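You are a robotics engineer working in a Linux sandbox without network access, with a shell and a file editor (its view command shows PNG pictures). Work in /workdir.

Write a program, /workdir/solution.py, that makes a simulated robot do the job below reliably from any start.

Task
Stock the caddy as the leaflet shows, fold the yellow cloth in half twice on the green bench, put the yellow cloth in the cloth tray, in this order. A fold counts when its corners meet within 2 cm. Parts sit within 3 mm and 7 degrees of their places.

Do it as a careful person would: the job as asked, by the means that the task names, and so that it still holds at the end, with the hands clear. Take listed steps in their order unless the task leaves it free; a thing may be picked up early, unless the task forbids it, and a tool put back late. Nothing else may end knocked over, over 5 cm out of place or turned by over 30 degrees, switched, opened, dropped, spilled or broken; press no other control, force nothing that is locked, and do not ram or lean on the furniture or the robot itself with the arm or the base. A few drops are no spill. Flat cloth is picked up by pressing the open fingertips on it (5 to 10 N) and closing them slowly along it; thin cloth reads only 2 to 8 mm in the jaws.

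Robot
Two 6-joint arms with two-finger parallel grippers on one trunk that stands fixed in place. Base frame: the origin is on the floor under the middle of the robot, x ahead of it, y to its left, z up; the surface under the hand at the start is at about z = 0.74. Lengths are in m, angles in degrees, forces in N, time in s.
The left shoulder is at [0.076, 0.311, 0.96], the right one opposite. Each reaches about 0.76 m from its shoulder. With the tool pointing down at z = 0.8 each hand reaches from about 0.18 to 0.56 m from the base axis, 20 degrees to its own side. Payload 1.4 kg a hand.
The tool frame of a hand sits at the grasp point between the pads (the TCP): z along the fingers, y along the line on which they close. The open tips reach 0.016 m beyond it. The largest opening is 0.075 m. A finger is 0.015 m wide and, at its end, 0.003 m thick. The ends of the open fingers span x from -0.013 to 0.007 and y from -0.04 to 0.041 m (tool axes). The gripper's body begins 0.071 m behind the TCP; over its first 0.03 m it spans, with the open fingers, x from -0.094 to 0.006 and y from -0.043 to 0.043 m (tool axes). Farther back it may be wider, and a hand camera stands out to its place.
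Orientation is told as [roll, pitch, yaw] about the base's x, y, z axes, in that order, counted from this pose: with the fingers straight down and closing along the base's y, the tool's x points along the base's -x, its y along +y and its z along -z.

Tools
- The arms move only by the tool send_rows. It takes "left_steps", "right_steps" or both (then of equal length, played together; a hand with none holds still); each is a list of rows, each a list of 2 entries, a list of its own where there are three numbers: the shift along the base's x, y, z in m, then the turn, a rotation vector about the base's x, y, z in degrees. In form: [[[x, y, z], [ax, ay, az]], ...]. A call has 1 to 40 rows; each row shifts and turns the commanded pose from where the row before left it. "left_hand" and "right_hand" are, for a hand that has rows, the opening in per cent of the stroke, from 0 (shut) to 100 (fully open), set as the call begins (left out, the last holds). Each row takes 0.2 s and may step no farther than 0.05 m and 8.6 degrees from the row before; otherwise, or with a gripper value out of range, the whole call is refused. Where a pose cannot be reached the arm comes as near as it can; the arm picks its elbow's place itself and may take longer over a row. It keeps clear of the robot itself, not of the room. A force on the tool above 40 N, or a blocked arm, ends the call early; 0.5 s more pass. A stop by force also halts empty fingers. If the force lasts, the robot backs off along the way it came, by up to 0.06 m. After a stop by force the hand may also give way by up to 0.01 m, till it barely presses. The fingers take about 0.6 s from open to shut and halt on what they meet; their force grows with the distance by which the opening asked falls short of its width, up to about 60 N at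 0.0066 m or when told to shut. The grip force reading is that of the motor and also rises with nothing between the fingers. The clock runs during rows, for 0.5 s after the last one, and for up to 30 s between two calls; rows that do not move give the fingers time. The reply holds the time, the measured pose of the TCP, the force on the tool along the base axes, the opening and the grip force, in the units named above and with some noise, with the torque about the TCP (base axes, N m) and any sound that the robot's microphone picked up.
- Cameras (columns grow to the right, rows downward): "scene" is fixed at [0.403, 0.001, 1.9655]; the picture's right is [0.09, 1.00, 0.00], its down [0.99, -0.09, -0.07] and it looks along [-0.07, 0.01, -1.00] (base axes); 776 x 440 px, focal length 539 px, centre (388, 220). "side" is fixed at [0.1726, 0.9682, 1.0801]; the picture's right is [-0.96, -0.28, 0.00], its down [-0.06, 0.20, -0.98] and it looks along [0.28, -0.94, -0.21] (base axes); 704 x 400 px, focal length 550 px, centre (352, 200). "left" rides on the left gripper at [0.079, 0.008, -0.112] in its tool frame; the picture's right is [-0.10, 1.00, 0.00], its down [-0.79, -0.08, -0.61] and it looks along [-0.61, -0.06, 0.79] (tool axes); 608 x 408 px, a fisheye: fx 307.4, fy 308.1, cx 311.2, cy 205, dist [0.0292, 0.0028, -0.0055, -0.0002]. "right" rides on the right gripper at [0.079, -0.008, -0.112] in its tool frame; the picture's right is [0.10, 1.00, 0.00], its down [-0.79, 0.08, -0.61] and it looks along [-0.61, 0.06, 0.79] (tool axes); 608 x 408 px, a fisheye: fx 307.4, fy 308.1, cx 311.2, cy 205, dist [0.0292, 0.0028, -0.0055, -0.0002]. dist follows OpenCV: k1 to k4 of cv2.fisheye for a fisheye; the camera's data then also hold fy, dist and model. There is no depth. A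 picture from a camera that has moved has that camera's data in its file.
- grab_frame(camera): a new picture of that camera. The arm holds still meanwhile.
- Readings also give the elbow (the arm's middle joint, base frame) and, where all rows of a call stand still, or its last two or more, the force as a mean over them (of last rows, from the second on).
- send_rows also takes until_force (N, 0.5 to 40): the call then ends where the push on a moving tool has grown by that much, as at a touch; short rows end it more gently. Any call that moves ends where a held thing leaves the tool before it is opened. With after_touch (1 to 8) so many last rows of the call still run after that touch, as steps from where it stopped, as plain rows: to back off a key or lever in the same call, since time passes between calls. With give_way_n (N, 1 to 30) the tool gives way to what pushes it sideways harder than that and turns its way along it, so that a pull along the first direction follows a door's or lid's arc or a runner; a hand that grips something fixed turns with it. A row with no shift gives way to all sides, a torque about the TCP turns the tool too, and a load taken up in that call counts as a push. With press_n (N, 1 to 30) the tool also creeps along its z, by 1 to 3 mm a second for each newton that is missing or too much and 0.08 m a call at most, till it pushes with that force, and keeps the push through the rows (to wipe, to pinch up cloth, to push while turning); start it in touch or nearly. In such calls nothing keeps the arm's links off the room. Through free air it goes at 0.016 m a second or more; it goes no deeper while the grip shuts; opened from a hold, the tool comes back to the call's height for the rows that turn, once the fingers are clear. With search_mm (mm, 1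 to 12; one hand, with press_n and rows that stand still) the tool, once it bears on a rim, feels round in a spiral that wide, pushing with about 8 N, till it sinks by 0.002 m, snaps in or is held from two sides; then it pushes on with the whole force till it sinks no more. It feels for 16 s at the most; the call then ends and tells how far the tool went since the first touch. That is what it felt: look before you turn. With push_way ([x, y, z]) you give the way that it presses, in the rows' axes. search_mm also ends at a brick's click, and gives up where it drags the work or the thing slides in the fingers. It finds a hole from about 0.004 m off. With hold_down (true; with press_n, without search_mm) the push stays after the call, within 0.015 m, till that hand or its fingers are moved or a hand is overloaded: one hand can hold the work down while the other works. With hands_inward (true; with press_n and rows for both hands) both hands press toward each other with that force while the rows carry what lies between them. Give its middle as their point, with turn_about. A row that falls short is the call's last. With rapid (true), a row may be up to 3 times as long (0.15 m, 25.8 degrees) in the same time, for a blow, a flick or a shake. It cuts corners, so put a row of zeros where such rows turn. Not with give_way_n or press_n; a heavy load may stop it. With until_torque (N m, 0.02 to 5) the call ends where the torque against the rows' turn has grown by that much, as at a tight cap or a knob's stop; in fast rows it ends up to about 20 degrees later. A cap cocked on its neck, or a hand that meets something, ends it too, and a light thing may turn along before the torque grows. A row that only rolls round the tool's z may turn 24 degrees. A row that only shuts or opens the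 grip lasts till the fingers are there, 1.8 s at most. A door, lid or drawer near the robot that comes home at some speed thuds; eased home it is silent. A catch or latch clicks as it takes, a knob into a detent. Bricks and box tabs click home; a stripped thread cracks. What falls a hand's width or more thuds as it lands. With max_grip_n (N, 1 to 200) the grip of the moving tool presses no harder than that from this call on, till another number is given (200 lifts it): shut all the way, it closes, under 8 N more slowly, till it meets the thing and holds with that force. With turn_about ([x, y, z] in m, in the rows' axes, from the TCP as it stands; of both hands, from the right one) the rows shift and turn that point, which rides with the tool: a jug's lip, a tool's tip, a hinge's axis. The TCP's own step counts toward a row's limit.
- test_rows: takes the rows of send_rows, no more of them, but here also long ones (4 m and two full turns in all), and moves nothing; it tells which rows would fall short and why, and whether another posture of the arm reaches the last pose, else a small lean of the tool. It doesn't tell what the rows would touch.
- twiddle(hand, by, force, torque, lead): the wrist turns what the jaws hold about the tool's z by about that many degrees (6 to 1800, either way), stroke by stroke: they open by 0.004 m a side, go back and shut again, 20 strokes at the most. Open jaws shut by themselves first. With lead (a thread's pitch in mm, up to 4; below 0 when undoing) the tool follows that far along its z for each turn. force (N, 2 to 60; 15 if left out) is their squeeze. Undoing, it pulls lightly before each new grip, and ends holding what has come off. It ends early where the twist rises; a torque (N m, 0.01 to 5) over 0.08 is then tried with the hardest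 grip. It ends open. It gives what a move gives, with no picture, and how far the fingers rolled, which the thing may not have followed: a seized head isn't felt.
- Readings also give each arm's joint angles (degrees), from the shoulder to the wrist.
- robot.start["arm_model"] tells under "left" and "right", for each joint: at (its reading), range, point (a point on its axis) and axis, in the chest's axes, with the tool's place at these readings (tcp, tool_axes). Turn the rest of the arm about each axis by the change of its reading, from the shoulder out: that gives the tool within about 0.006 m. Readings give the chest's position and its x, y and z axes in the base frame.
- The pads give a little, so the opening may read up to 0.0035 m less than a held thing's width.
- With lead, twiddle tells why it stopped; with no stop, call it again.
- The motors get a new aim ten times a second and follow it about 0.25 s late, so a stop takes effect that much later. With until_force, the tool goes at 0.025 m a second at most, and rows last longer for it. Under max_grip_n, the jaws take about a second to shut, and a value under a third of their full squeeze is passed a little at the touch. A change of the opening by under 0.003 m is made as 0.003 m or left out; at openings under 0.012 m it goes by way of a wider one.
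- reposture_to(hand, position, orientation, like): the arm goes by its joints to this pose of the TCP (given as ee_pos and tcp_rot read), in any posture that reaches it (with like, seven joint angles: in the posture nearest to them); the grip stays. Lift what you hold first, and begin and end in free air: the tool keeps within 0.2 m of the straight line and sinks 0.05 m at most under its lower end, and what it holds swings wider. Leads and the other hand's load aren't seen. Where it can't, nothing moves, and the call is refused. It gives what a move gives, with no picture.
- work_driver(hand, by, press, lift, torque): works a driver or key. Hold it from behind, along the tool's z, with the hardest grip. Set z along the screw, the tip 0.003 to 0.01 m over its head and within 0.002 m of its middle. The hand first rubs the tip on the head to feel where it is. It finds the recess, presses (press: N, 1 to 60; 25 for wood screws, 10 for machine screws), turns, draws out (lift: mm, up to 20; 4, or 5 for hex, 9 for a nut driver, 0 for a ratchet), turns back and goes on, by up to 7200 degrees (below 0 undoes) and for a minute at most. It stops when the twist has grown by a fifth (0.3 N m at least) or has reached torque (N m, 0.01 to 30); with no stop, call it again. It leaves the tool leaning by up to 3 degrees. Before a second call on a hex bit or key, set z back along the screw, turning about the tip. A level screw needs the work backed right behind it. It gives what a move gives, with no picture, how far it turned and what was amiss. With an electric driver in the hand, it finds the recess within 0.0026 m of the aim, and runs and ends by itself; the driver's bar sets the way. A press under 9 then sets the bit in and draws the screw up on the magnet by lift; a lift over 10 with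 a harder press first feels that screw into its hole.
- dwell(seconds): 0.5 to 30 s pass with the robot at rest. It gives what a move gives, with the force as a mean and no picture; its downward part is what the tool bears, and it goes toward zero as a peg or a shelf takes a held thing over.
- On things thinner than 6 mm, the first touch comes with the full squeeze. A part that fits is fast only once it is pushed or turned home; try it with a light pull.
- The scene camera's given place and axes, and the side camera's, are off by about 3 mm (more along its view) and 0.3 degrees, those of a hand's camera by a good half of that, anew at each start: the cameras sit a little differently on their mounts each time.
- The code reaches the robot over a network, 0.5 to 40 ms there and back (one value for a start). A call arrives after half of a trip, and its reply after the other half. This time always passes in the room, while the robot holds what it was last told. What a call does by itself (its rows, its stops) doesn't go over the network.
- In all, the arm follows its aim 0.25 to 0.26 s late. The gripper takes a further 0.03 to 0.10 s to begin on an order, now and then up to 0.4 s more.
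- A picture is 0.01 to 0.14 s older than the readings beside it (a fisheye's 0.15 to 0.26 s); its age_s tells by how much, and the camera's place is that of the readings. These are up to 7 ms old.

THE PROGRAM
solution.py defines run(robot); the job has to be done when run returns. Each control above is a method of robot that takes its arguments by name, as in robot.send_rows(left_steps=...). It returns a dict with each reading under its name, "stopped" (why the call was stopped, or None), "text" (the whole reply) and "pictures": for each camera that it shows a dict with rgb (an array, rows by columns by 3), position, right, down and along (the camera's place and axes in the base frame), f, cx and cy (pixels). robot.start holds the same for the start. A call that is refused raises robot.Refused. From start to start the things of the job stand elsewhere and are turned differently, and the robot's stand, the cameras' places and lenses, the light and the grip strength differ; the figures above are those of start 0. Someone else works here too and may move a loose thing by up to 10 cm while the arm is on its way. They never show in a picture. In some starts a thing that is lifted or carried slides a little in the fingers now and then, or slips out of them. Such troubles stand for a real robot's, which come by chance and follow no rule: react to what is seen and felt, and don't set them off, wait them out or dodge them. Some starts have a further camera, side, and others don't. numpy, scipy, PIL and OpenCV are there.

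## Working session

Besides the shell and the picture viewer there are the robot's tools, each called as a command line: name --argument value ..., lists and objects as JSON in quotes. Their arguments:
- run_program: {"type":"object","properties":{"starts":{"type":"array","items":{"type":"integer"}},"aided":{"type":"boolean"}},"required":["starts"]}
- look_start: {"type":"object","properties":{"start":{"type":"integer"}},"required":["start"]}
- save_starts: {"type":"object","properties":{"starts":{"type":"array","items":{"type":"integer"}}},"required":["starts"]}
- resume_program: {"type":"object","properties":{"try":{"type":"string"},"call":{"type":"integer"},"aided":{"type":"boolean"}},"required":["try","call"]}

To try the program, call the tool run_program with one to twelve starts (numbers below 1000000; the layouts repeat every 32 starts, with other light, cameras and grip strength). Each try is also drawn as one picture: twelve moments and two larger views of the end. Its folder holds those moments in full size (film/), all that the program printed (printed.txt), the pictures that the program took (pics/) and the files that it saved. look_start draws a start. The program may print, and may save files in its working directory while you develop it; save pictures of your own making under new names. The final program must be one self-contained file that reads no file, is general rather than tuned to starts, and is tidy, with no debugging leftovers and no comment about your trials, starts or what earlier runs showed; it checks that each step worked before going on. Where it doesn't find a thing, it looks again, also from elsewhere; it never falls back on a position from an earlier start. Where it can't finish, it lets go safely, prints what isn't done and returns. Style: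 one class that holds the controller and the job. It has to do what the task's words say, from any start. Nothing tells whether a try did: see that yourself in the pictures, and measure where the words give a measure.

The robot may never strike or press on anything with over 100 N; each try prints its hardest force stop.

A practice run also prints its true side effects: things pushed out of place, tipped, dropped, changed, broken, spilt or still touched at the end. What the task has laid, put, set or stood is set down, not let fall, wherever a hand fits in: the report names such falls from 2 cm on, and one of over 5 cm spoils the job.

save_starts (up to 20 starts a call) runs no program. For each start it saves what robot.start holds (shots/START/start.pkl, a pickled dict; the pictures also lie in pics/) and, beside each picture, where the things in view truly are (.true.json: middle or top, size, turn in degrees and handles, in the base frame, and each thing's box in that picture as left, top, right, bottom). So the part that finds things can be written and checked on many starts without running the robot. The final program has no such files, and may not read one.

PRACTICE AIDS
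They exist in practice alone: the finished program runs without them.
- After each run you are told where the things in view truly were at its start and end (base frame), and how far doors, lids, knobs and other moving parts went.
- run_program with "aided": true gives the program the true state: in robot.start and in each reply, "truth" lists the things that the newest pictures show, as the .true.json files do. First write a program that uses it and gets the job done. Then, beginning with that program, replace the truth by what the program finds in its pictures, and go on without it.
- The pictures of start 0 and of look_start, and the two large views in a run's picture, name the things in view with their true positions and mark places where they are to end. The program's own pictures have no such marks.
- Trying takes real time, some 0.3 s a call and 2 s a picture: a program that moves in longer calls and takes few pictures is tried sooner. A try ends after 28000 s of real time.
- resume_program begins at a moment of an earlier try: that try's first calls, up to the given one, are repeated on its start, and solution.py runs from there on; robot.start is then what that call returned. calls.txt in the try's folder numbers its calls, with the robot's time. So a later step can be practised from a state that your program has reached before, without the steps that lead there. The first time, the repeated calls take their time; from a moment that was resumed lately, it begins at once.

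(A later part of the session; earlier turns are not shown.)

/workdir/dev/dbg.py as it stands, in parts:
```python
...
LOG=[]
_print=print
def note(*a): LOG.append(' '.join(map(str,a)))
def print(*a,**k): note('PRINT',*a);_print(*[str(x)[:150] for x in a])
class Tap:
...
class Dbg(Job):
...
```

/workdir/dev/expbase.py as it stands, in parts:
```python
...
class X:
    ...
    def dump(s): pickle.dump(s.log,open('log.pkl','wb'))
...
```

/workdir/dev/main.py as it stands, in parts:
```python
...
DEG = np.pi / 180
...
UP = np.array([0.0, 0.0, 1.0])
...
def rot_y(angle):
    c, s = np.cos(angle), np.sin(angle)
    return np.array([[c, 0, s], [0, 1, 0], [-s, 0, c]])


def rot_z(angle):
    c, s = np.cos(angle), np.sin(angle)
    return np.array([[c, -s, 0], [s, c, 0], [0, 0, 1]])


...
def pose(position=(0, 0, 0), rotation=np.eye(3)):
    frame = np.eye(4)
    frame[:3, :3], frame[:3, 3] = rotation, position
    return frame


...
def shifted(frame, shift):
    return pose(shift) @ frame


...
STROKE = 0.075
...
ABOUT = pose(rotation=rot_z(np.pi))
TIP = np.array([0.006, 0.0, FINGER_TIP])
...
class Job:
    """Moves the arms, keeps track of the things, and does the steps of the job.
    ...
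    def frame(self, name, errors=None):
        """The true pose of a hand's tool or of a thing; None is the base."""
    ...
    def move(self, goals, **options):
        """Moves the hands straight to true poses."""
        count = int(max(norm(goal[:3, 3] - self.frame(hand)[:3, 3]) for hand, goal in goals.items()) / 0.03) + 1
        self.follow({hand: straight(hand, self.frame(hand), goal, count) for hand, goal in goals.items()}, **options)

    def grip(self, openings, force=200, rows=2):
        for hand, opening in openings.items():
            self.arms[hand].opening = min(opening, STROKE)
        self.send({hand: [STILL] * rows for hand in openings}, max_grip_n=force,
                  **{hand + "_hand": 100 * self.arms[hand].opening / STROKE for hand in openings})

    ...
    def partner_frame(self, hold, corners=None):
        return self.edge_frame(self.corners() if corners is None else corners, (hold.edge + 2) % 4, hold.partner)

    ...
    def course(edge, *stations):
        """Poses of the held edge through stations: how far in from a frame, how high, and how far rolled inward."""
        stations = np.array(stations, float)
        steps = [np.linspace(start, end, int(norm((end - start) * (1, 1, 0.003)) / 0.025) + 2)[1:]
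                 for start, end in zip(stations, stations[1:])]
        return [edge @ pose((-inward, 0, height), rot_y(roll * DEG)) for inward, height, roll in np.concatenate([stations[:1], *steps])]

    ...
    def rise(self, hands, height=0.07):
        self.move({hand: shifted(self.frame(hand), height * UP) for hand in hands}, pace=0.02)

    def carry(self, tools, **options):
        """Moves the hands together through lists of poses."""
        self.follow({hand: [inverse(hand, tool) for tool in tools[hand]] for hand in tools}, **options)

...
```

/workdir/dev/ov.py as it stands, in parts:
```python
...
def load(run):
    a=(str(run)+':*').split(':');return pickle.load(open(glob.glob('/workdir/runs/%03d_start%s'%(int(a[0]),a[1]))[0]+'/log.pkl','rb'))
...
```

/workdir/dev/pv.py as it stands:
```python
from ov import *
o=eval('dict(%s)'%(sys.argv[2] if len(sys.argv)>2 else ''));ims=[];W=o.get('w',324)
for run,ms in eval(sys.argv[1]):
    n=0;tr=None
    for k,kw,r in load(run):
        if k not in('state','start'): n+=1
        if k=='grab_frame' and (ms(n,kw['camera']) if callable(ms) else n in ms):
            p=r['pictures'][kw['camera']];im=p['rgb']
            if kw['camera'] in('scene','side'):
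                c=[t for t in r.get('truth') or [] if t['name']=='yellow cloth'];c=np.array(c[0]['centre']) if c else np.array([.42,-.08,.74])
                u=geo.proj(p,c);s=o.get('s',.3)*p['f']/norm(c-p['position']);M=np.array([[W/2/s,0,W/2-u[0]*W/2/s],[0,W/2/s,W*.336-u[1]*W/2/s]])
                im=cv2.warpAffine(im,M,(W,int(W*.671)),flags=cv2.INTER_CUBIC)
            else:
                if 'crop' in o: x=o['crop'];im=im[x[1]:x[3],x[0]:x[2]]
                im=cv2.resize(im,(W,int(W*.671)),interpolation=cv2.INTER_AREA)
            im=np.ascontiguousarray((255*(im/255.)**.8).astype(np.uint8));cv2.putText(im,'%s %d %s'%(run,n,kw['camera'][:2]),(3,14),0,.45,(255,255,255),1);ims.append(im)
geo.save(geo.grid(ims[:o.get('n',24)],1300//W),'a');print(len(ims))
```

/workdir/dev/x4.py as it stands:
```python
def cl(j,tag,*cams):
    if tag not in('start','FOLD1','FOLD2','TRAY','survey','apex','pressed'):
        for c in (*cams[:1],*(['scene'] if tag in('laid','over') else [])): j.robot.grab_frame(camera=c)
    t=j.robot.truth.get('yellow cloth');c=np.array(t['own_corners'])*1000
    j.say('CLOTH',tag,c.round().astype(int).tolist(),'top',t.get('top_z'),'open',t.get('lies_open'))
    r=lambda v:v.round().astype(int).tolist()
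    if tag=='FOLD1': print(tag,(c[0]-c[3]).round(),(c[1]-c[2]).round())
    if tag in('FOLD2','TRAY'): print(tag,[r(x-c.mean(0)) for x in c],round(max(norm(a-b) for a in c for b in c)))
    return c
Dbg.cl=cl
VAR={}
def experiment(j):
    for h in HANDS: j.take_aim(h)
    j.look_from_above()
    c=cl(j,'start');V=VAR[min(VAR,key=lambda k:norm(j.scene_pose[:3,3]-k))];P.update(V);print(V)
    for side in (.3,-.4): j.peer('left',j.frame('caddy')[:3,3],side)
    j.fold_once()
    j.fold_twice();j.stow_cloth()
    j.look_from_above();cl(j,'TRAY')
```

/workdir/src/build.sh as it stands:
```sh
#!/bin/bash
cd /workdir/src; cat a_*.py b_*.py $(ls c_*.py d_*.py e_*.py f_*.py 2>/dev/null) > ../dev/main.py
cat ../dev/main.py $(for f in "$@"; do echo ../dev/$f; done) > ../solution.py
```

View /workdir/v/a.png

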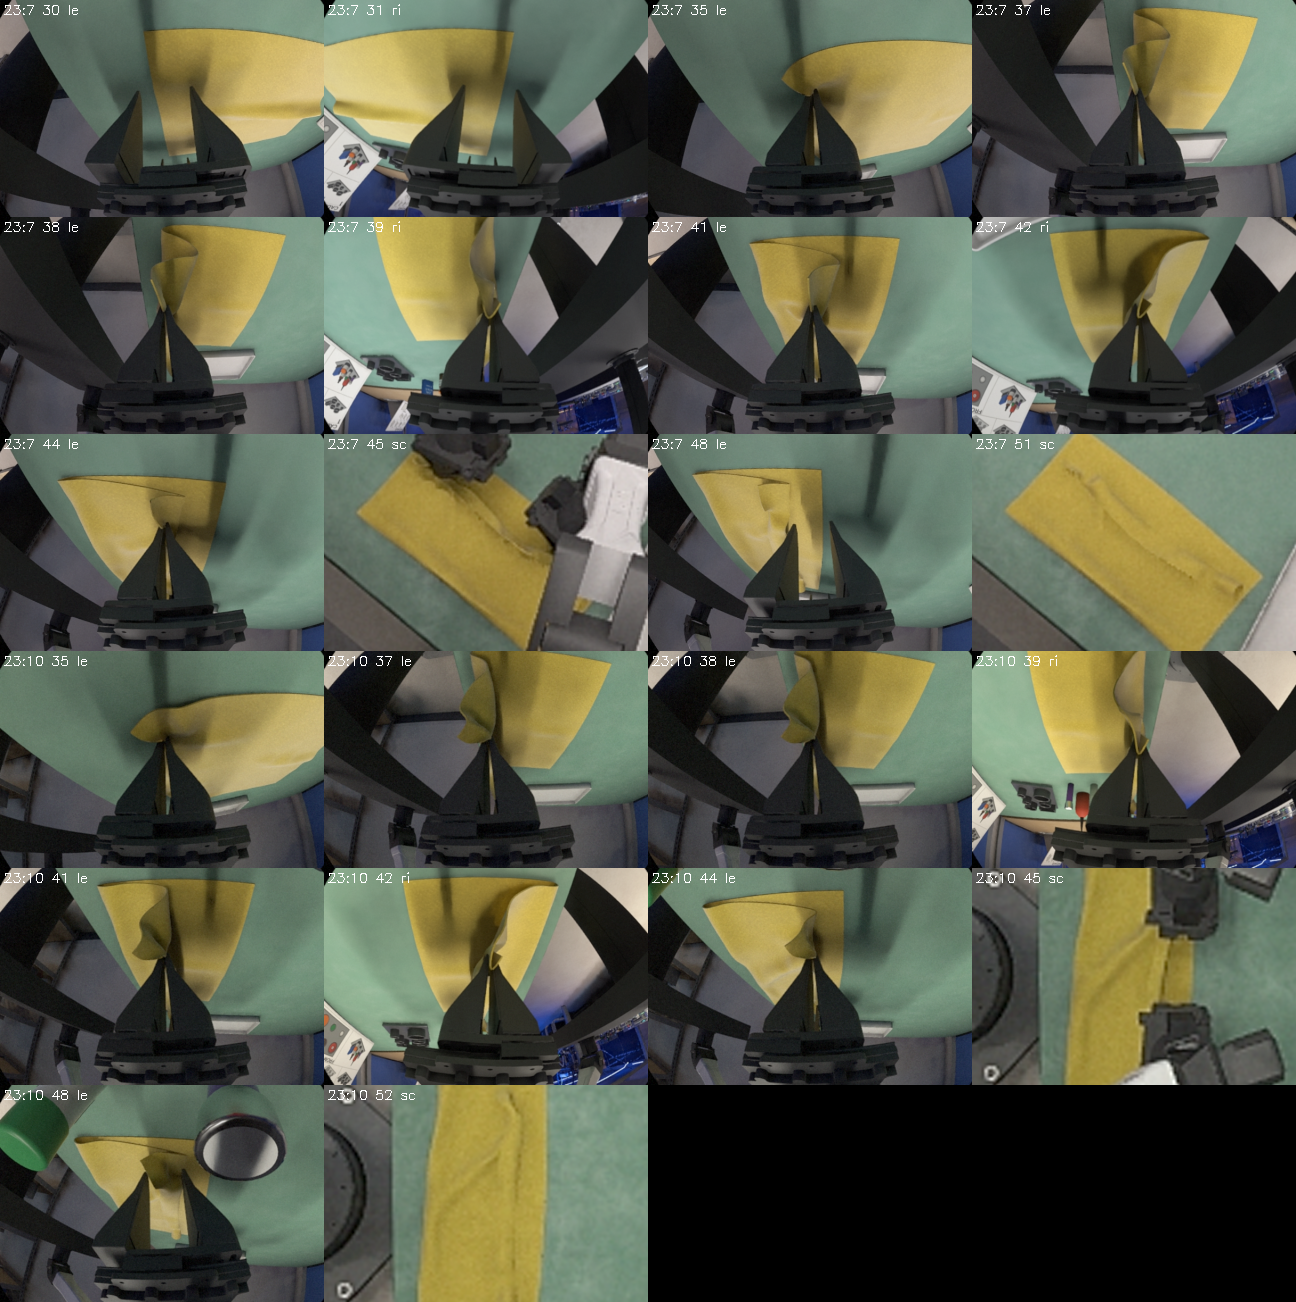

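```bash
cd /workdir/dev; grep -hE "CLOTH (pinched|lifted|laid|swept)" ../runs/023_start{19,26,29,58,51}/log.txt | cut -c1-110 | head -30; python pv.py "[('23:7',[35,39,42,44,48]),('23:10',[35,39,42,44,48])]" "w=260,crop=(185,20,425,181),n=30"
```

```text
[34 84] CLOTH pinched [[416, 140, 745], [455, -127, 741], [745, -92, 741], [693, 197, 741]] top 0.759 open 0.9
[36 91] CLOTH lifted [[343, 127, 837], [339, -127, 839], [505, -154, 741], [507, 144, 741]] top 0.854 open 0.5
[44 95] CLOTH laid [[476, 122, 777], [447, -137, 746], [506, -154, 741], [508, 144, 741]] top 0.777 open 0.5
[47 98] CLOTH swept [[498, 132, 762], [507, -150, 747], [506, -154, 741], [508, 144, 741]] top 0.762 open 0.51
[35 78] CLOTH pinched [[314, 27, 748], [360, -213, 768], [642, -204, 741], [598, 90, 741]] top 0.777 open 0.93
[37 86] CLOTH lifted [[271, 45, 833], [297, -218, 864], [422, -248, 741], [410, 49, 741]] top 0.866 open 0.56
[45 91] CLOTH laid [[374, 33, 758], [400, -228, 768], [423, -249, 741], [411, 49, 741]] top 0.773 open 0.49
[48 94] CLOTH swept [[415, 37, 753], [401, -236, 766], [423, -249, 741], [415, 48, 741]] top 0.766 open 0.5
[35 76] CLOTH pinched [[251, 41, 741], [295, -205, 768], [577, -190, 741], [530, 104, 741]] top 0.777 open 0.9
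[37 82] CLOTH lifted [[272, 58, 840], [310, -198, 862], [442, -225, 741], [433, 72, 741]] top 0.865 open 0.57
[45 87] CLOTH laid [[389, 57, 757], [417, -204, 767], [442, -226, 741], [433, 72, 741]] top 0.773 open 0.5
[48 90] CLOTH swept [[438, 60, 753], [438, -218, 752], [442, -226, 741], [433, 72, 741]] top 0.76 open 0.51
[35 78] CLOTH pinched [[315, 29, 742], [362, -214, 769], [646, -196, 741], [589, 97, 741]] top 0.777 open 0.93
[37 86] CLOTH lifted [[253, 57, 838], [288, -202, 864], [420, -228, 741], [409, 69, 741]] top 0.864 open 0.56
[45 90] CLOTH laid [[364, 53, 753], [394, -206, 769], [424, -229, 741], [409, 69, 741]] top 0.771 open 0.5
[48 93] CLOTH swept [[410, 56, 751], [425, -211, 746], [427, -228, 741], [408, 69, 741]] top 0.76 open 0.51
[34 84] CLOTH pinched [[420, 124, 753], [464, -115, 765], [744, -100, 741], [701, 191, 741]] top 0.774 open 0.
[36 92] CLOTH lifted [[379, 131, 846], [374, -134, 858], [504, -159, 741], [510, 138, 741]] top 0.861 open 0.5
[44 96] CLOTH laid [[490, 118, 758], [479, -142, 765], [510, -159, 741], [510, 138, 741]] top 0.769 open 0.49
[47 100] CLOTH swept [[530, 118, 743], [502, -151, 749], [507, -163, 741], [533, 133, 741]] top 0.761 open 0.5
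10
```

```bash
cd /workdir/dev; python pv.py "[('23:7',[35,39,42,44,48]),('23:10',[35,39,42,44,48]),('23:19',[34,38,41,43,47]),('23:26',[35,39,42,44,48]),('23:29',[35,39,42,44,48]),('23:58',[35,39,42,44,48])]" "w=260,crop=(185,20,425,221),n=30"
```

```text
30
```

View /workdir/v/a.png

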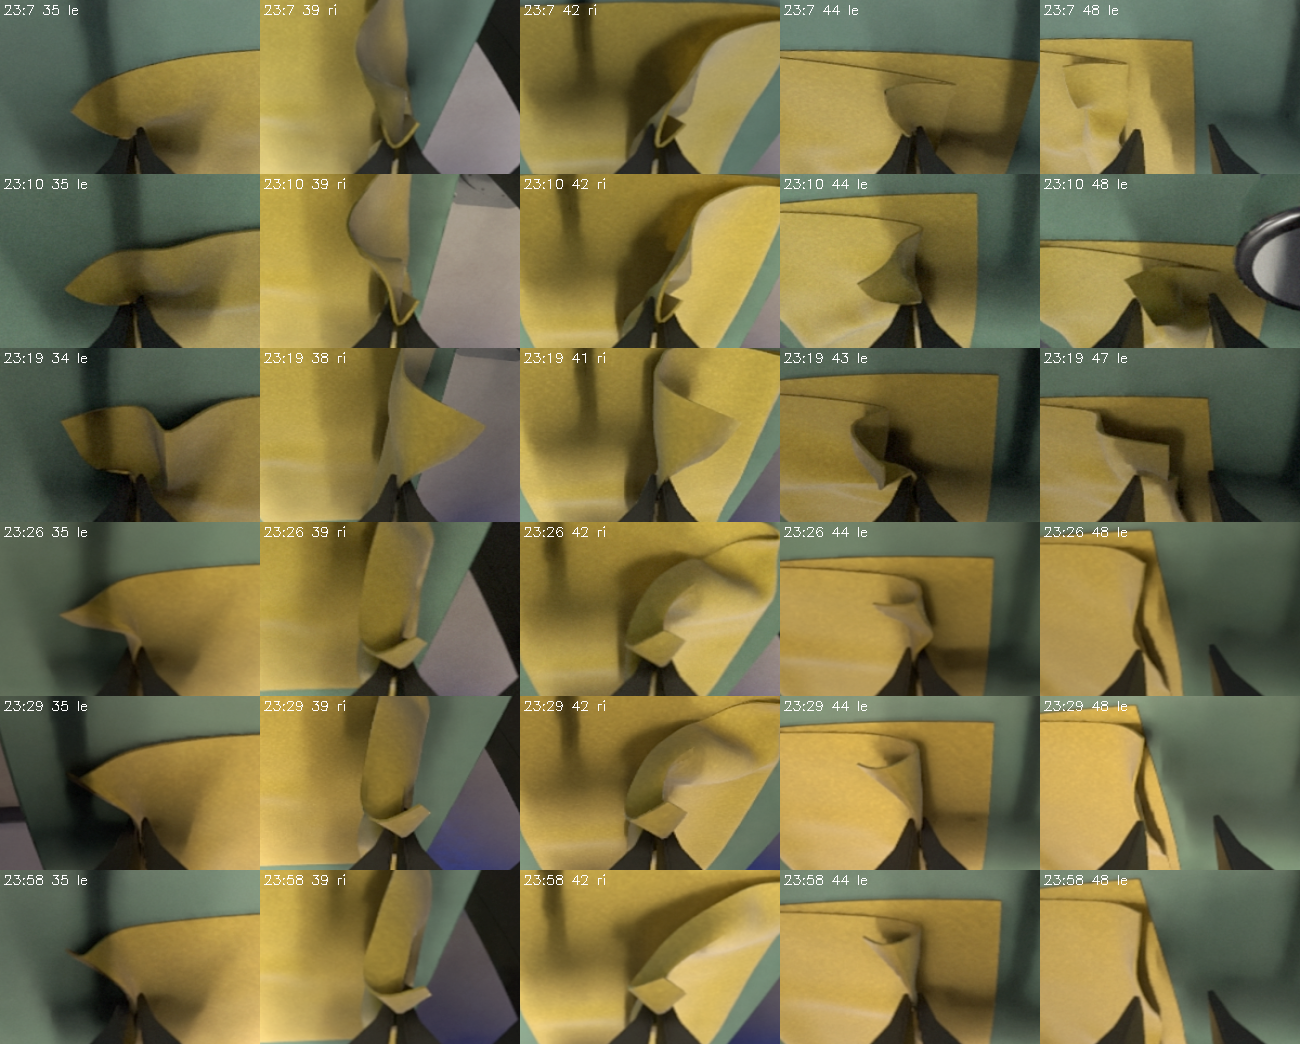

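```bash
cd /workdir; cp solution.py dev/sol23.py; sed -n '38,50p' runs/023_start7/calls.txt | cut -c1-200; ls runs/023_start7; cat dev/ov.py | head -30; du -sh runs; df -h /workdir | tail -1; tail -3 runs/023_start7/printed.txt
```

```text
38 83.1 s grab_frame
39 83.3 s grab_frame
40 85.5 s send_rows
41 85.5 s grab_frame
42 85.6 s grab_frame
43 87.7 s send_rows
44 87.7 s grab_frame
45 87.7 s grab_frame
46 89.0 s send_rows
47 90.7 s send_rows
48 90.8 s grab_frame
49 92.3 s send_rows
50 100.4 s send_rows
calls.txt
film
film.png
log.pkl
log.txt
pics
printed.txt
solution.py
from main import *;import geo,sys,glob,pickle
def load(run):
    a=(str(run)+':*').split(':');return pickle.load(open(glob.glob('/workdir/runs/%03d_start%s'%(int(a[0]),a[1]))[0]+'/log.pkl','rb'))
def looks(log):
    out=[];n=0
    for k,kw,r in log:
        if k not in('state','start'): n+=1
        if k=='grab_frame': pic=r['pictures'][kw['camera']];tr=r.get('truth');m=n
        if k=='state': out.append((m,pic,kw,tr))
    return out
def draw(pic,st,k=1,dots=True,crop=None):
    v=view_of(pic,np.array([-.2,-.18,4.6],np.float32));v.pose=st['eye'];c=st['camera']
    if c in HANDS:
        own=hand_hulls(st['gap'][c]);mask_out(v,[apply(st['frames'][c],h) for h in own[:1]+own[3:]]+([] if st['leaflet'] is None else [st['leaflet']]))
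    im=cv2.resize((255*(pic['rgb']/255.)**.8).astype(np.uint8),None,fx=k,fy=k,interpolation=cv2.INTER_CUBIC)
    if dots:
        m=cv2.resize(v.clear,None,fx=k,fy=k,interpolation=cv2.INTER_NEAREST);im[cv2.morphologyEx(m,cv2.MORPH_GRADIENT,np.ones((2,2)))>0]=(255,0,255)
        B={n:(KINDS[n],f) for n,f in st['frames'].items() if n in KINDS}
        for n,(kd,f) in B.items():
            for u in visible_edges(v,kd,f,[b for m,b in B.items() if m!=n])[1]: cv2.circle(im,tuple(np.round((u+.5)*k-.5).astype(int)),0 if k<2 else 1,(0,255,255) if n in st['seen'] else (255,80,80),-1)
    if crop: im=im[int(crop[1]*k):int(crop[3]*k),int(crop[0]*k):int(crop[2]*k)]
    return im
if __name__=='__main__':
    L={m:(p,st) for m,p,st,tr in looks(load(sys.argv[1]))};ims=[];o=eval('dict(%s)'%(sys.argv[3] if len(sys.argv)>3 else ''));cols=o.pop('cols',2)
    for m in eval(sys.argv[2]):
        if m not in L: continue
        im=np.ascontiguousarray(draw(*L[m],**o));cv2.putText(im,str(m),(3,14),0,.5,(255,255,255),1);ims.append(im)
    g=geo.grid(ims,cols)
    if g.shape[1]>1300: g=cv2.resize(g,None,fx=1300/g.shape[1],fy=1300/g.shape[1],interpolation=cv2.INTER_AREA)
    geo.save(g,'a')
6.2G	runs
/dev/vda        252G  8.0G   74G  10% /
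FOLD1 [-56. -12.  11.] [-48.  10.  15.]
```

```bash
mkdir -p /workdir/dev/snaps; cd /workdir/dev; cat > snap23.py <<'E'
import sys,pickle,numpy as np
import sol23 as S
class Stop(Exception): pass
def one(st,N):
    log=[x for x in pickle.load(open('/workdir/runs/023_start%d/log.pkl'%st,'rb')) if x[0]!='state']
    class R:
        start=log[0][2];Refused=type('Refused',(Exception,),{});n=0
        def __getattr__(s,k):
            def f(**kw):
                if s.n==N: raise Stop()
                s.n+=1;assert log[s.n][0]==k,(s.n,k);return log[s.n][2]
            return f
    j=S.Dbg(S.Tap(R()))
    try: S.experiment(j)
    except Stop as e:
        tb=e.__traceback__
        while tb.tb_frame.f_code.co_name!='fold': tb=tb.tb_next
        L=tb.tb_frame.f_locals
        prev=[x[1] for x in pickle.load(open('/workdir/runs/023_start%d/log.pkl'%st,'rb')) if x[0]=='state']
    return j,L,log
for st,N in eval(sys.argv[1]):
    # the failed call has already advanced the aims, so keep a copy made before each follow
    keep={}
    of=S.Job.follow
    def fo(s,*a,**k):
        import copy;keep['s']=pickle.dumps({k:v for k,v in s.__dict__.items() if k not in('robot','view')});return of(s,*a,**k)
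    S.Job.follow=fo
    j,L,log=one(st,N);S.Job.follow=of
    pickle.dump(dict(state=pickle.loads(keep['s']),holds=L['holds'],n=N,truth=j.robot.truth,pos=log[N-1][2].get('left_ee_pos') or log[N-2][2]['left_ee_pos'],name='23:%d'%st),open('snaps/23_%d.pkl'%st,'wb'))
    print(st,N,[k for k in log[N][2] if 'pos' in k or k=='time'],log[N][2].get('time'))
E
time python snap23.py "[(7,42),(10,42),(3,41),(19,41),(26,42),(51,41)]" 2>&1 | grep -v FOLD
```

```text
7 42 [] None
10 42 [] None
3 41 [] None
19 41 [] None
26 42 [] None
51 41 [] None
real	0m49.541s
user	0m48.535s
sys	0m2.324s
```

```bash
cd /workdir/dev; python - <<'E'
import pickle,glob
for f in glob.glob('snaps/23_*.pkl'):
    import sol23
    d=pickle.load(open(f,'rb'));st=int(d['name'].split(':')[1])
    log=[x for x in pickle.load(open('/workdir/runs/023_start%d/log.pkl'%st,'rb')) if x[0]!='state']
    r=log[d['n']][2];d['key']=list(r['pictures'].values())[0]['position'];print(st,list(r),d['key'])
    pickle.dump(d,open(f,'wb'))
E
cat > r1.py <<'E'
import glob,os
def spread(j,ends,holds,a=.07,side=.035,ang=0,lean=2,f=5,op=.075,n=3,o0=.008):
    """near finger anchors, far finger strokes"""
    def goal(hand,opening,h):
        hold=holds[hand];G=pose(rotation=hold.grasp[:3,:3])@pose(-TIP)
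        E=ends[hand]@pose((-a,-hold.way*side,h),rot_z(hold.way*ang*DEG))
        return E@pose(rotation=rot_y(-lean*DEG))@pose((opening/2,0,0))@ABOUT@G
    j.grip(dict.fromkeys(ends,o0))
    j.move({h:goal(h,o0,.035) for h in ends},pace=.02)
    push=(-f*UP,TIP)
    j.move({h:goal(h,o0,.002) for h in ends},pace=.008,push=push,settle=2)
    j.cl('anchored',*ends)
    for o in np.linspace(o0,op,n+1)[1:]:
        j.move({h:goal(h,o,.002) for h in ends},push=push,settle=0,**{h+'_hand':100*o/STROKE for h in ends})
    j.cl('spread',*ends)
    j.rise(ends,.04)
def variant(j,holds,stretch=.003,low=.01,d=-.003,roll=15,rel=.03,sweep=((.045,.015,0),),sp=None,pull=0):
    depth=.037+d
    grasps={hand:shifted(hold.grasp,(0,-hold.way*stretch,0)) for hand,hold in holds.items()}
    st=[(.079,.055,12),(depth+.012,low+.012,roll),(depth,low,roll)]
    j.carry({hand:[f@ABOUT@grasps[hand] for f in j.course(j.partner_frame(hold),*st)[1:]] for hand,hold in holds.items()},pace=.015)
    ends={hand:j.partner_frame(hold) for hand,hold in holds.items()}
    j.cl('laid',*ends)
    j.grip(dict.fromkeys(ends,rel),rows=3)
    for out,up,aside in sweep:
        j.move({hand:shifted(j.frame(hand),end[:3,:3]@(out,aside*holds[hand].way,up)) for hand,end in ends.items()},pace=.012)
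    j.rise(ends,.04)
    j.cl('swept',*ends)
    if sp is not None:
        c=j.cl('swept');print('SW',(c[0]-c[3]).round(),(c[1]-c[2]).round())
        spread(j,ends,holds,**sp)
    for h in ends: j.robot.grab_frame(camera=h)
    j.cl('FOLD1')
def run(robot):
    pos=np.array(list(robot.start['pictures'].values())[0]['position'])
    D=min((pickle.load(open(f,'rb')) for f in glob.glob('/workdir/dev/snaps/*.pkl')),key=lambda d:norm(pos-d['key']))
    Q=eval(open('/workdir/dev/queue.txt').read())[D['name']];k=0
    while True:
        try: os.mkdir('/workdir/dev/snaps/lock_%s_%d'%(D['name'],k));break
        except FileExistsError: k+=1
    tap=Tap(robot);j=Dbg.__new__(Dbg);j.__dict__.update(D['state']);j.robot=tap;tap.truth=D['truth'];V=Q[k%len(Q)]
    print(D['name'],V)
    try: variant(j,D['holds'],**V)
    except Exception as e: note(traceback.format_exc());_print('EXC',repr(e)[:200])
    finally: pickle.dump(tap.log,open('log.pkl','wb'));open('log.txt','w').write('\n'.join(LOG)+'\n')
E
cat > queue.txt <<'E'
dict.fromkeys(['23:7','23:10','23:3','23:19','23:26','23:51'],[
 dict(sp=dict()),
 dict(stretch=.01,rel=.012,sweep=((.045,-.002,.015),)),
 dict(sweep=(),sp=dict(ang=20)),
])
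E
rm -rf snaps/lock*; cd ../src; ./build.sh dbg.py x4.py r1.py
```

```text
51 ['stopped', 'text', 'taken', 'truth', 'pictures'] [ 0.4 -0.2  0.9]
19 ['stopped', 'text', 'taken', 'truth', 'pictures'] [ 0.4 -0.2  0.9]
7 ['stopped', 'text', 'taken', 'truth', 'pictures'] [ 0.4 -0.2  0.9]
26 ['stopped', 'text', 'taken', 'truth', 'pictures'] [ 0.4 -0.3  0.9]
3 ['stopped', 'text', 'taken', 'truth', 'pictures'] [ 0.4 -0.2  0.9]
10 ['stopped', 'text', 'taken', 'truth', 'pictures'] [ 0.5 -0.3  0.9]
```

resume_program --try "023_start7" --call 42 --aided true

```text
start 7: the program ran to its end; ended at 102 s after 18 calls; force stops 0; side effects: none; picture: runs/024_start7/film.png
truly, at the start (base frame, m): caddy middle [0.574, 0.314, 0.757], turned 98.0 degrees; blue tissue pack middle [0.458, 0.481, 0.775], turned 38.0 degrees; red air blower middle [0.371, 0.548, 0.797], turned 51.0 degrees; dropper bottle middle [0.38, 0.383, 0.787], turned 57.0 degrees; purple inspection torch middle [0.302, 0.396, 0.775], turned -173.0 degrees; swab tube middle [0.286, 0.45, 0.779], turned 27.0 degrees; finger cot jar middle [0.385, 0.454, 0.77], turned -137.0 degrees; yellow cloth middle [0.488, 0.025, 0.742], its own corners [[0.329, 0.161, 0.741], [0.353, -0.134, 0.741], [0.646, -0.095, 0.741], [0.625, 0.171, 0.741]], 95% lying open; green bench top [0.63, 0.05, 0.74], turned 90.0 degrees; cloth tray top [0.421, -0.315, 0.744], turned 101.0 degrees; cloth tray middle [0.421, -0.315, 0.751], turned -79.0 degrees
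truly, at the end (base frame, m): caddy middle [0.574, 0.314, 0.757], turned 98.0 degrees; blue tissue pack middle [0.458, 0.481, 0.775], turned 38.0 degrees; red air blower middle [0.371, 0.548, 0.797], turned 51.0 degrees; dropper bottle middle [0.38, 0.383, 0.787], turned 57.0 degrees; purple inspection torch middle [0.302, 0.396, 0.775], turned -173.0 degrees; swab tube middle [0.286, 0.45, 0.779], turned 27.0 degrees; finger cot jar middle [0.385, 0.454, 0.77], turned -137.0 degrees; yellow cloth middle [0.384, -0.039, 0.743], its own corners [[0.44, 0.095, 0.751], [0.425, -0.172, 0.757], [0.477, -0.177, 0.741], [0.44, 0.111, 0.741]], 50% lying open; green bench top [0.63, 0.05, 0.74], turned 90.0 degrees; cloth tray top [0.421, -0.315, 0.744], turned 101.0 degrees; cloth tray middle [0.421, -0.315, 0.751], turned -79.0 degrees; caddy leaflet middle [0.797, 0.17, 0.873], turned -82.0 degrees
23:7 {'sp': {}}
SW [-55. -13.  13.] [-48.  10.  15.]
FOLD1 [  0. -16.  10.] [-52.   5.  16.]
```

resume_program --try "023_start7" --call 42 --aided true

```text
start 7: the program ran to its end; ended at 97 s after 9 calls; force stops 0; side effects: none; picture: runs/025_start7/film.png
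truly, at the start (base frame, m): caddy middle [0.574, 0.314, 0.757], turned 98.0 degrees; blue tissue pack middle [0.458, 0.481, 0.775], turned 38.0 degrees; red air blower middle [0.371, 0.548, 0.797], turned 51.0 degrees; dropper bottle middle [0.38, 0.383, 0.787], turned 57.0 degrees; purple inspection torch middle [0.302, 0.396, 0.775], turned -173.0 degrees; swab tube middle [0.286, 0.45, 0.779], turned 27.0 degrees; finger cot jar middle [0.385, 0.454, 0.77], turned -137.0 degrees; yellow cloth middle [0.488, 0.025, 0.742], its own corners [[0.329, 0.161, 0.741], [0.353, -0.134, 0.741], [0.646, -0.095, 0.741], [0.625, 0.171, 0.741]], 95% lying open; green bench top [0.63, 0.05, 0.74], turned 90.0 degrees; cloth tray top [0.421, -0.315, 0.744], turned 101.0 degrees; cloth tray middle [0.421, -0.315, 0.751], turned -79.0 degrees
truly, at the end (base frame, m): caddy middle [0.574, 0.314, 0.757], turned 98.0 degrees; blue tissue pack middle [0.458, 0.481, 0.775], turned 38.0 degrees; red air blower middle [0.371, 0.548, 0.797], turned 51.0 degrees; dropper bottle middle [0.38, 0.383, 0.787], turned 57.0 degrees; purple inspection torch middle [0.302, 0.396, 0.775], turned -173.0 degrees; swab tube middle [0.286, 0.45, 0.779], turned 27.0 degrees; finger cot jar middle [0.385, 0.454, 0.77], turned -137.0 degrees; yellow cloth middle [0.367, -0.034, 0.743], its own corners [[0.431, 0.102, 0.751], [0.435, -0.168, 0.753], [0.435, -0.182, 0.741], [0.44, 0.116, 0.741]], 52% lying open; green bench top [0.63, 0.05, 0.74], turned 90.0 degrees; cloth tray top [0.421, -0.315, 0.744], turned 101.0 degrees; cloth tray middle [0.421, -0.315, 0.751], turned -79.0 degrees; caddy leaflet middle [0.797, 0.17, 0.873], turned -82.0 degrees
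23:7 {'stretch': 0.01, 'rel': 0.012, 'sweep': ((0.045, -0.002, 0.015),)}
FOLD1 [ -9. -14.  10.] [ 0. 14. 12.]
```

resume_program --try "023_start7" --call 42 --aided true

```text
start 7: the program ran to its end; ended at 101 s after 17 calls; force stops 0; side effects: none; picture: runs/026_start7/film.png
truly, at the start (base frame, m): caddy middle [0.574, 0.314, 0.757], turned 98.0 degrees; blue tissue pack middle [0.458, 0.481, 0.775], turned 38.0 degrees; red air blower middle [0.371, 0.548, 0.797], turned 51.0 degrees; dropper bottle middle [0.38, 0.383, 0.787], turned 57.0 degrees; purple inspection torch middle [0.302, 0.396, 0.775], turned -173.0 degrees; swab tube middle [0.286, 0.45, 0.779], turned 27.0 degrees; finger cot jar middle [0.385, 0.454, 0.77], turned -137.0 degrees; yellow cloth middle [0.488, 0.025, 0.742], its own corners [[0.329, 0.161, 0.741], [0.353, -0.134, 0.741], [0.646, -0.095, 0.741], [0.625, 0.171, 0.741]], 95% lying open; green bench top [0.63, 0.05, 0.74], turned 90.0 degrees; cloth tray top [0.421, -0.315, 0.744], turned 101.0 degrees; cloth tray middle [0.421, -0.315, 0.751], turned -79.0 degrees
truly, at the end (base frame, m): caddy middle [0.574, 0.314, 0.757], turned 98.0 degrees; blue tissue pack middle [0.458, 0.481, 0.775], turned 38.0 degrees; red air blower middle [0.371, 0.548, 0.797], turned 51.0 degrees; dropper bottle middle [0.38, 0.383, 0.787], turned 57.0 degrees; purple inspection torch middle [0.302, 0.396, 0.775], turned -173.0 degrees; swab tube middle [0.286, 0.45, 0.779], turned 27.0 degrees; finger cot jar middle [0.385, 0.454, 0.77], turned -137.0 degrees; yellow cloth middle [0.377, -0.044, 0.742], its own corners [[0.378, 0.101, 0.758], [0.422, -0.187, 0.751], [0.468, -0.186, 0.741], [0.436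, 0.109, 0.741]], 50% lying open; green bench top [0.63, 0.05, 0.74], turned 90.0 degrees; cloth tray top [0.421, -0.315, 0.744], turned 101.0 degrees; cloth tray middle [0.421, -0.315, 0.751], turned -79.0 degrees; caddy leaflet middle [0.797, 0.17, 0.873], turned -82.0 degrees
23:7 {'sweep': (), 'sp': {'ang': 20}}
SW [-55. -13.  12.] [-48.  10.  15.]
FOLD1 [-58.  -8.  17.] [-46.  -1.  10.]
```

```bash
cd /workdir; ls -la --time-style=full-iso runs/02[456]*/log.txt; cd dev; python pv.py "[('24:7',lambda n,c:c!='scene'),('25:7',lambda n,c:c!='scene'),('26:7',lambda n,c:c!='scene')]" "w=216,crop=(155,20,455,221),n=36"; grep -h CLOTH ../runs/02[456]*/log.txt | cut -c1-110
```

```text
-rw-r--r-- 1 agent agent 776 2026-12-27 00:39:44.012298178 +0000 runs/024_start7/log.txt
-rw-r--r-- 1 agent agent 449 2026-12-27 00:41:21.899721743 +0000 runs/025_start7/log.txt
-rw-r--r-- 1 agent agent 797 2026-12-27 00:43:06.568970318 +0000 runs/026_start7/log.txt
16
[3 88] CLOTH laid [[388, 102, 755], [399, -158, 772], [435, -182, 741], [440, 115, 741]] top 0.777 open 0.51
[7 92] CLOTH swept [[385, 102, 754], [388, -172, 756], [436, -182, 741], [440, 115, 741]] top 0.761 open 0.51
[7 92] CLOTH swept [[385, 102, 754], [388, -172, 756], [436, -182, 741], [440, 115, 741]] top 0.761 open 0.51
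[11 98] CLOTH anchored [[385, 102, 754], [386, -173, 755], [435, -183, 741], [440, 115, 741]] top 0.761 open 0
[15 100] CLOTH spread [[442, 87, 741], [437, -158, 766], [476, -175, 741], [442, 100, 741]] top 0.771 open 0.4
[18 102] CLOTH FOLD1 [[440, 95, 751], [425, -172, 757], [477, -177, 741], [440, 111, 741]] top 0.769 open 0.5
[3 88] CLOTH laid [[390, 106, 758], [401, -163, 772], [434, -181, 741], [439, 116, 741]] top 0.777 open 0.52
[7 97] CLOTH swept [[431, 102, 751], [435, -168, 753], [435, -182, 741], [440, 116, 741]] top 0.76 open 0.52
[9 97] CLOTH FOLD1 [[431, 102, 751], [435, -168, 753], [435, -182, 741], [440, 116, 741]] top 0.76 open 0.52
[3 88] CLOTH laid [[388, 102, 755], [399, -158, 772], [435, -182, 741], [440, 115, 741]] top 0.777 open 0.51
[6 90] CLOTH swept [[385, 102, 753], [388, -172, 756], [436, -182, 741], [440, 115, 741]] top 0.761 open 0.51
[6 90] CLOTH swept [[385, 102, 753], [388, -172, 756], [436, -182, 741], [440, 115, 741]] top 0.761 open 0.51
[10 96] CLOTH anchored [[385, 102, 753], [387, -173, 755], [434, -184, 741], [440, 115, 741]] top 0.76 open 0.
[14 99] CLOTH spread [[380, 98, 755], [434, -185, 751], [468, -188, 741], [437, 109, 741]] top 0.757 open 0.49
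[17 100] CLOTH FOLD1 [[378, 101, 758], [422, -187, 751], [468, -186, 741], [436, 109, 741]] top 0.758 open 0.5
```

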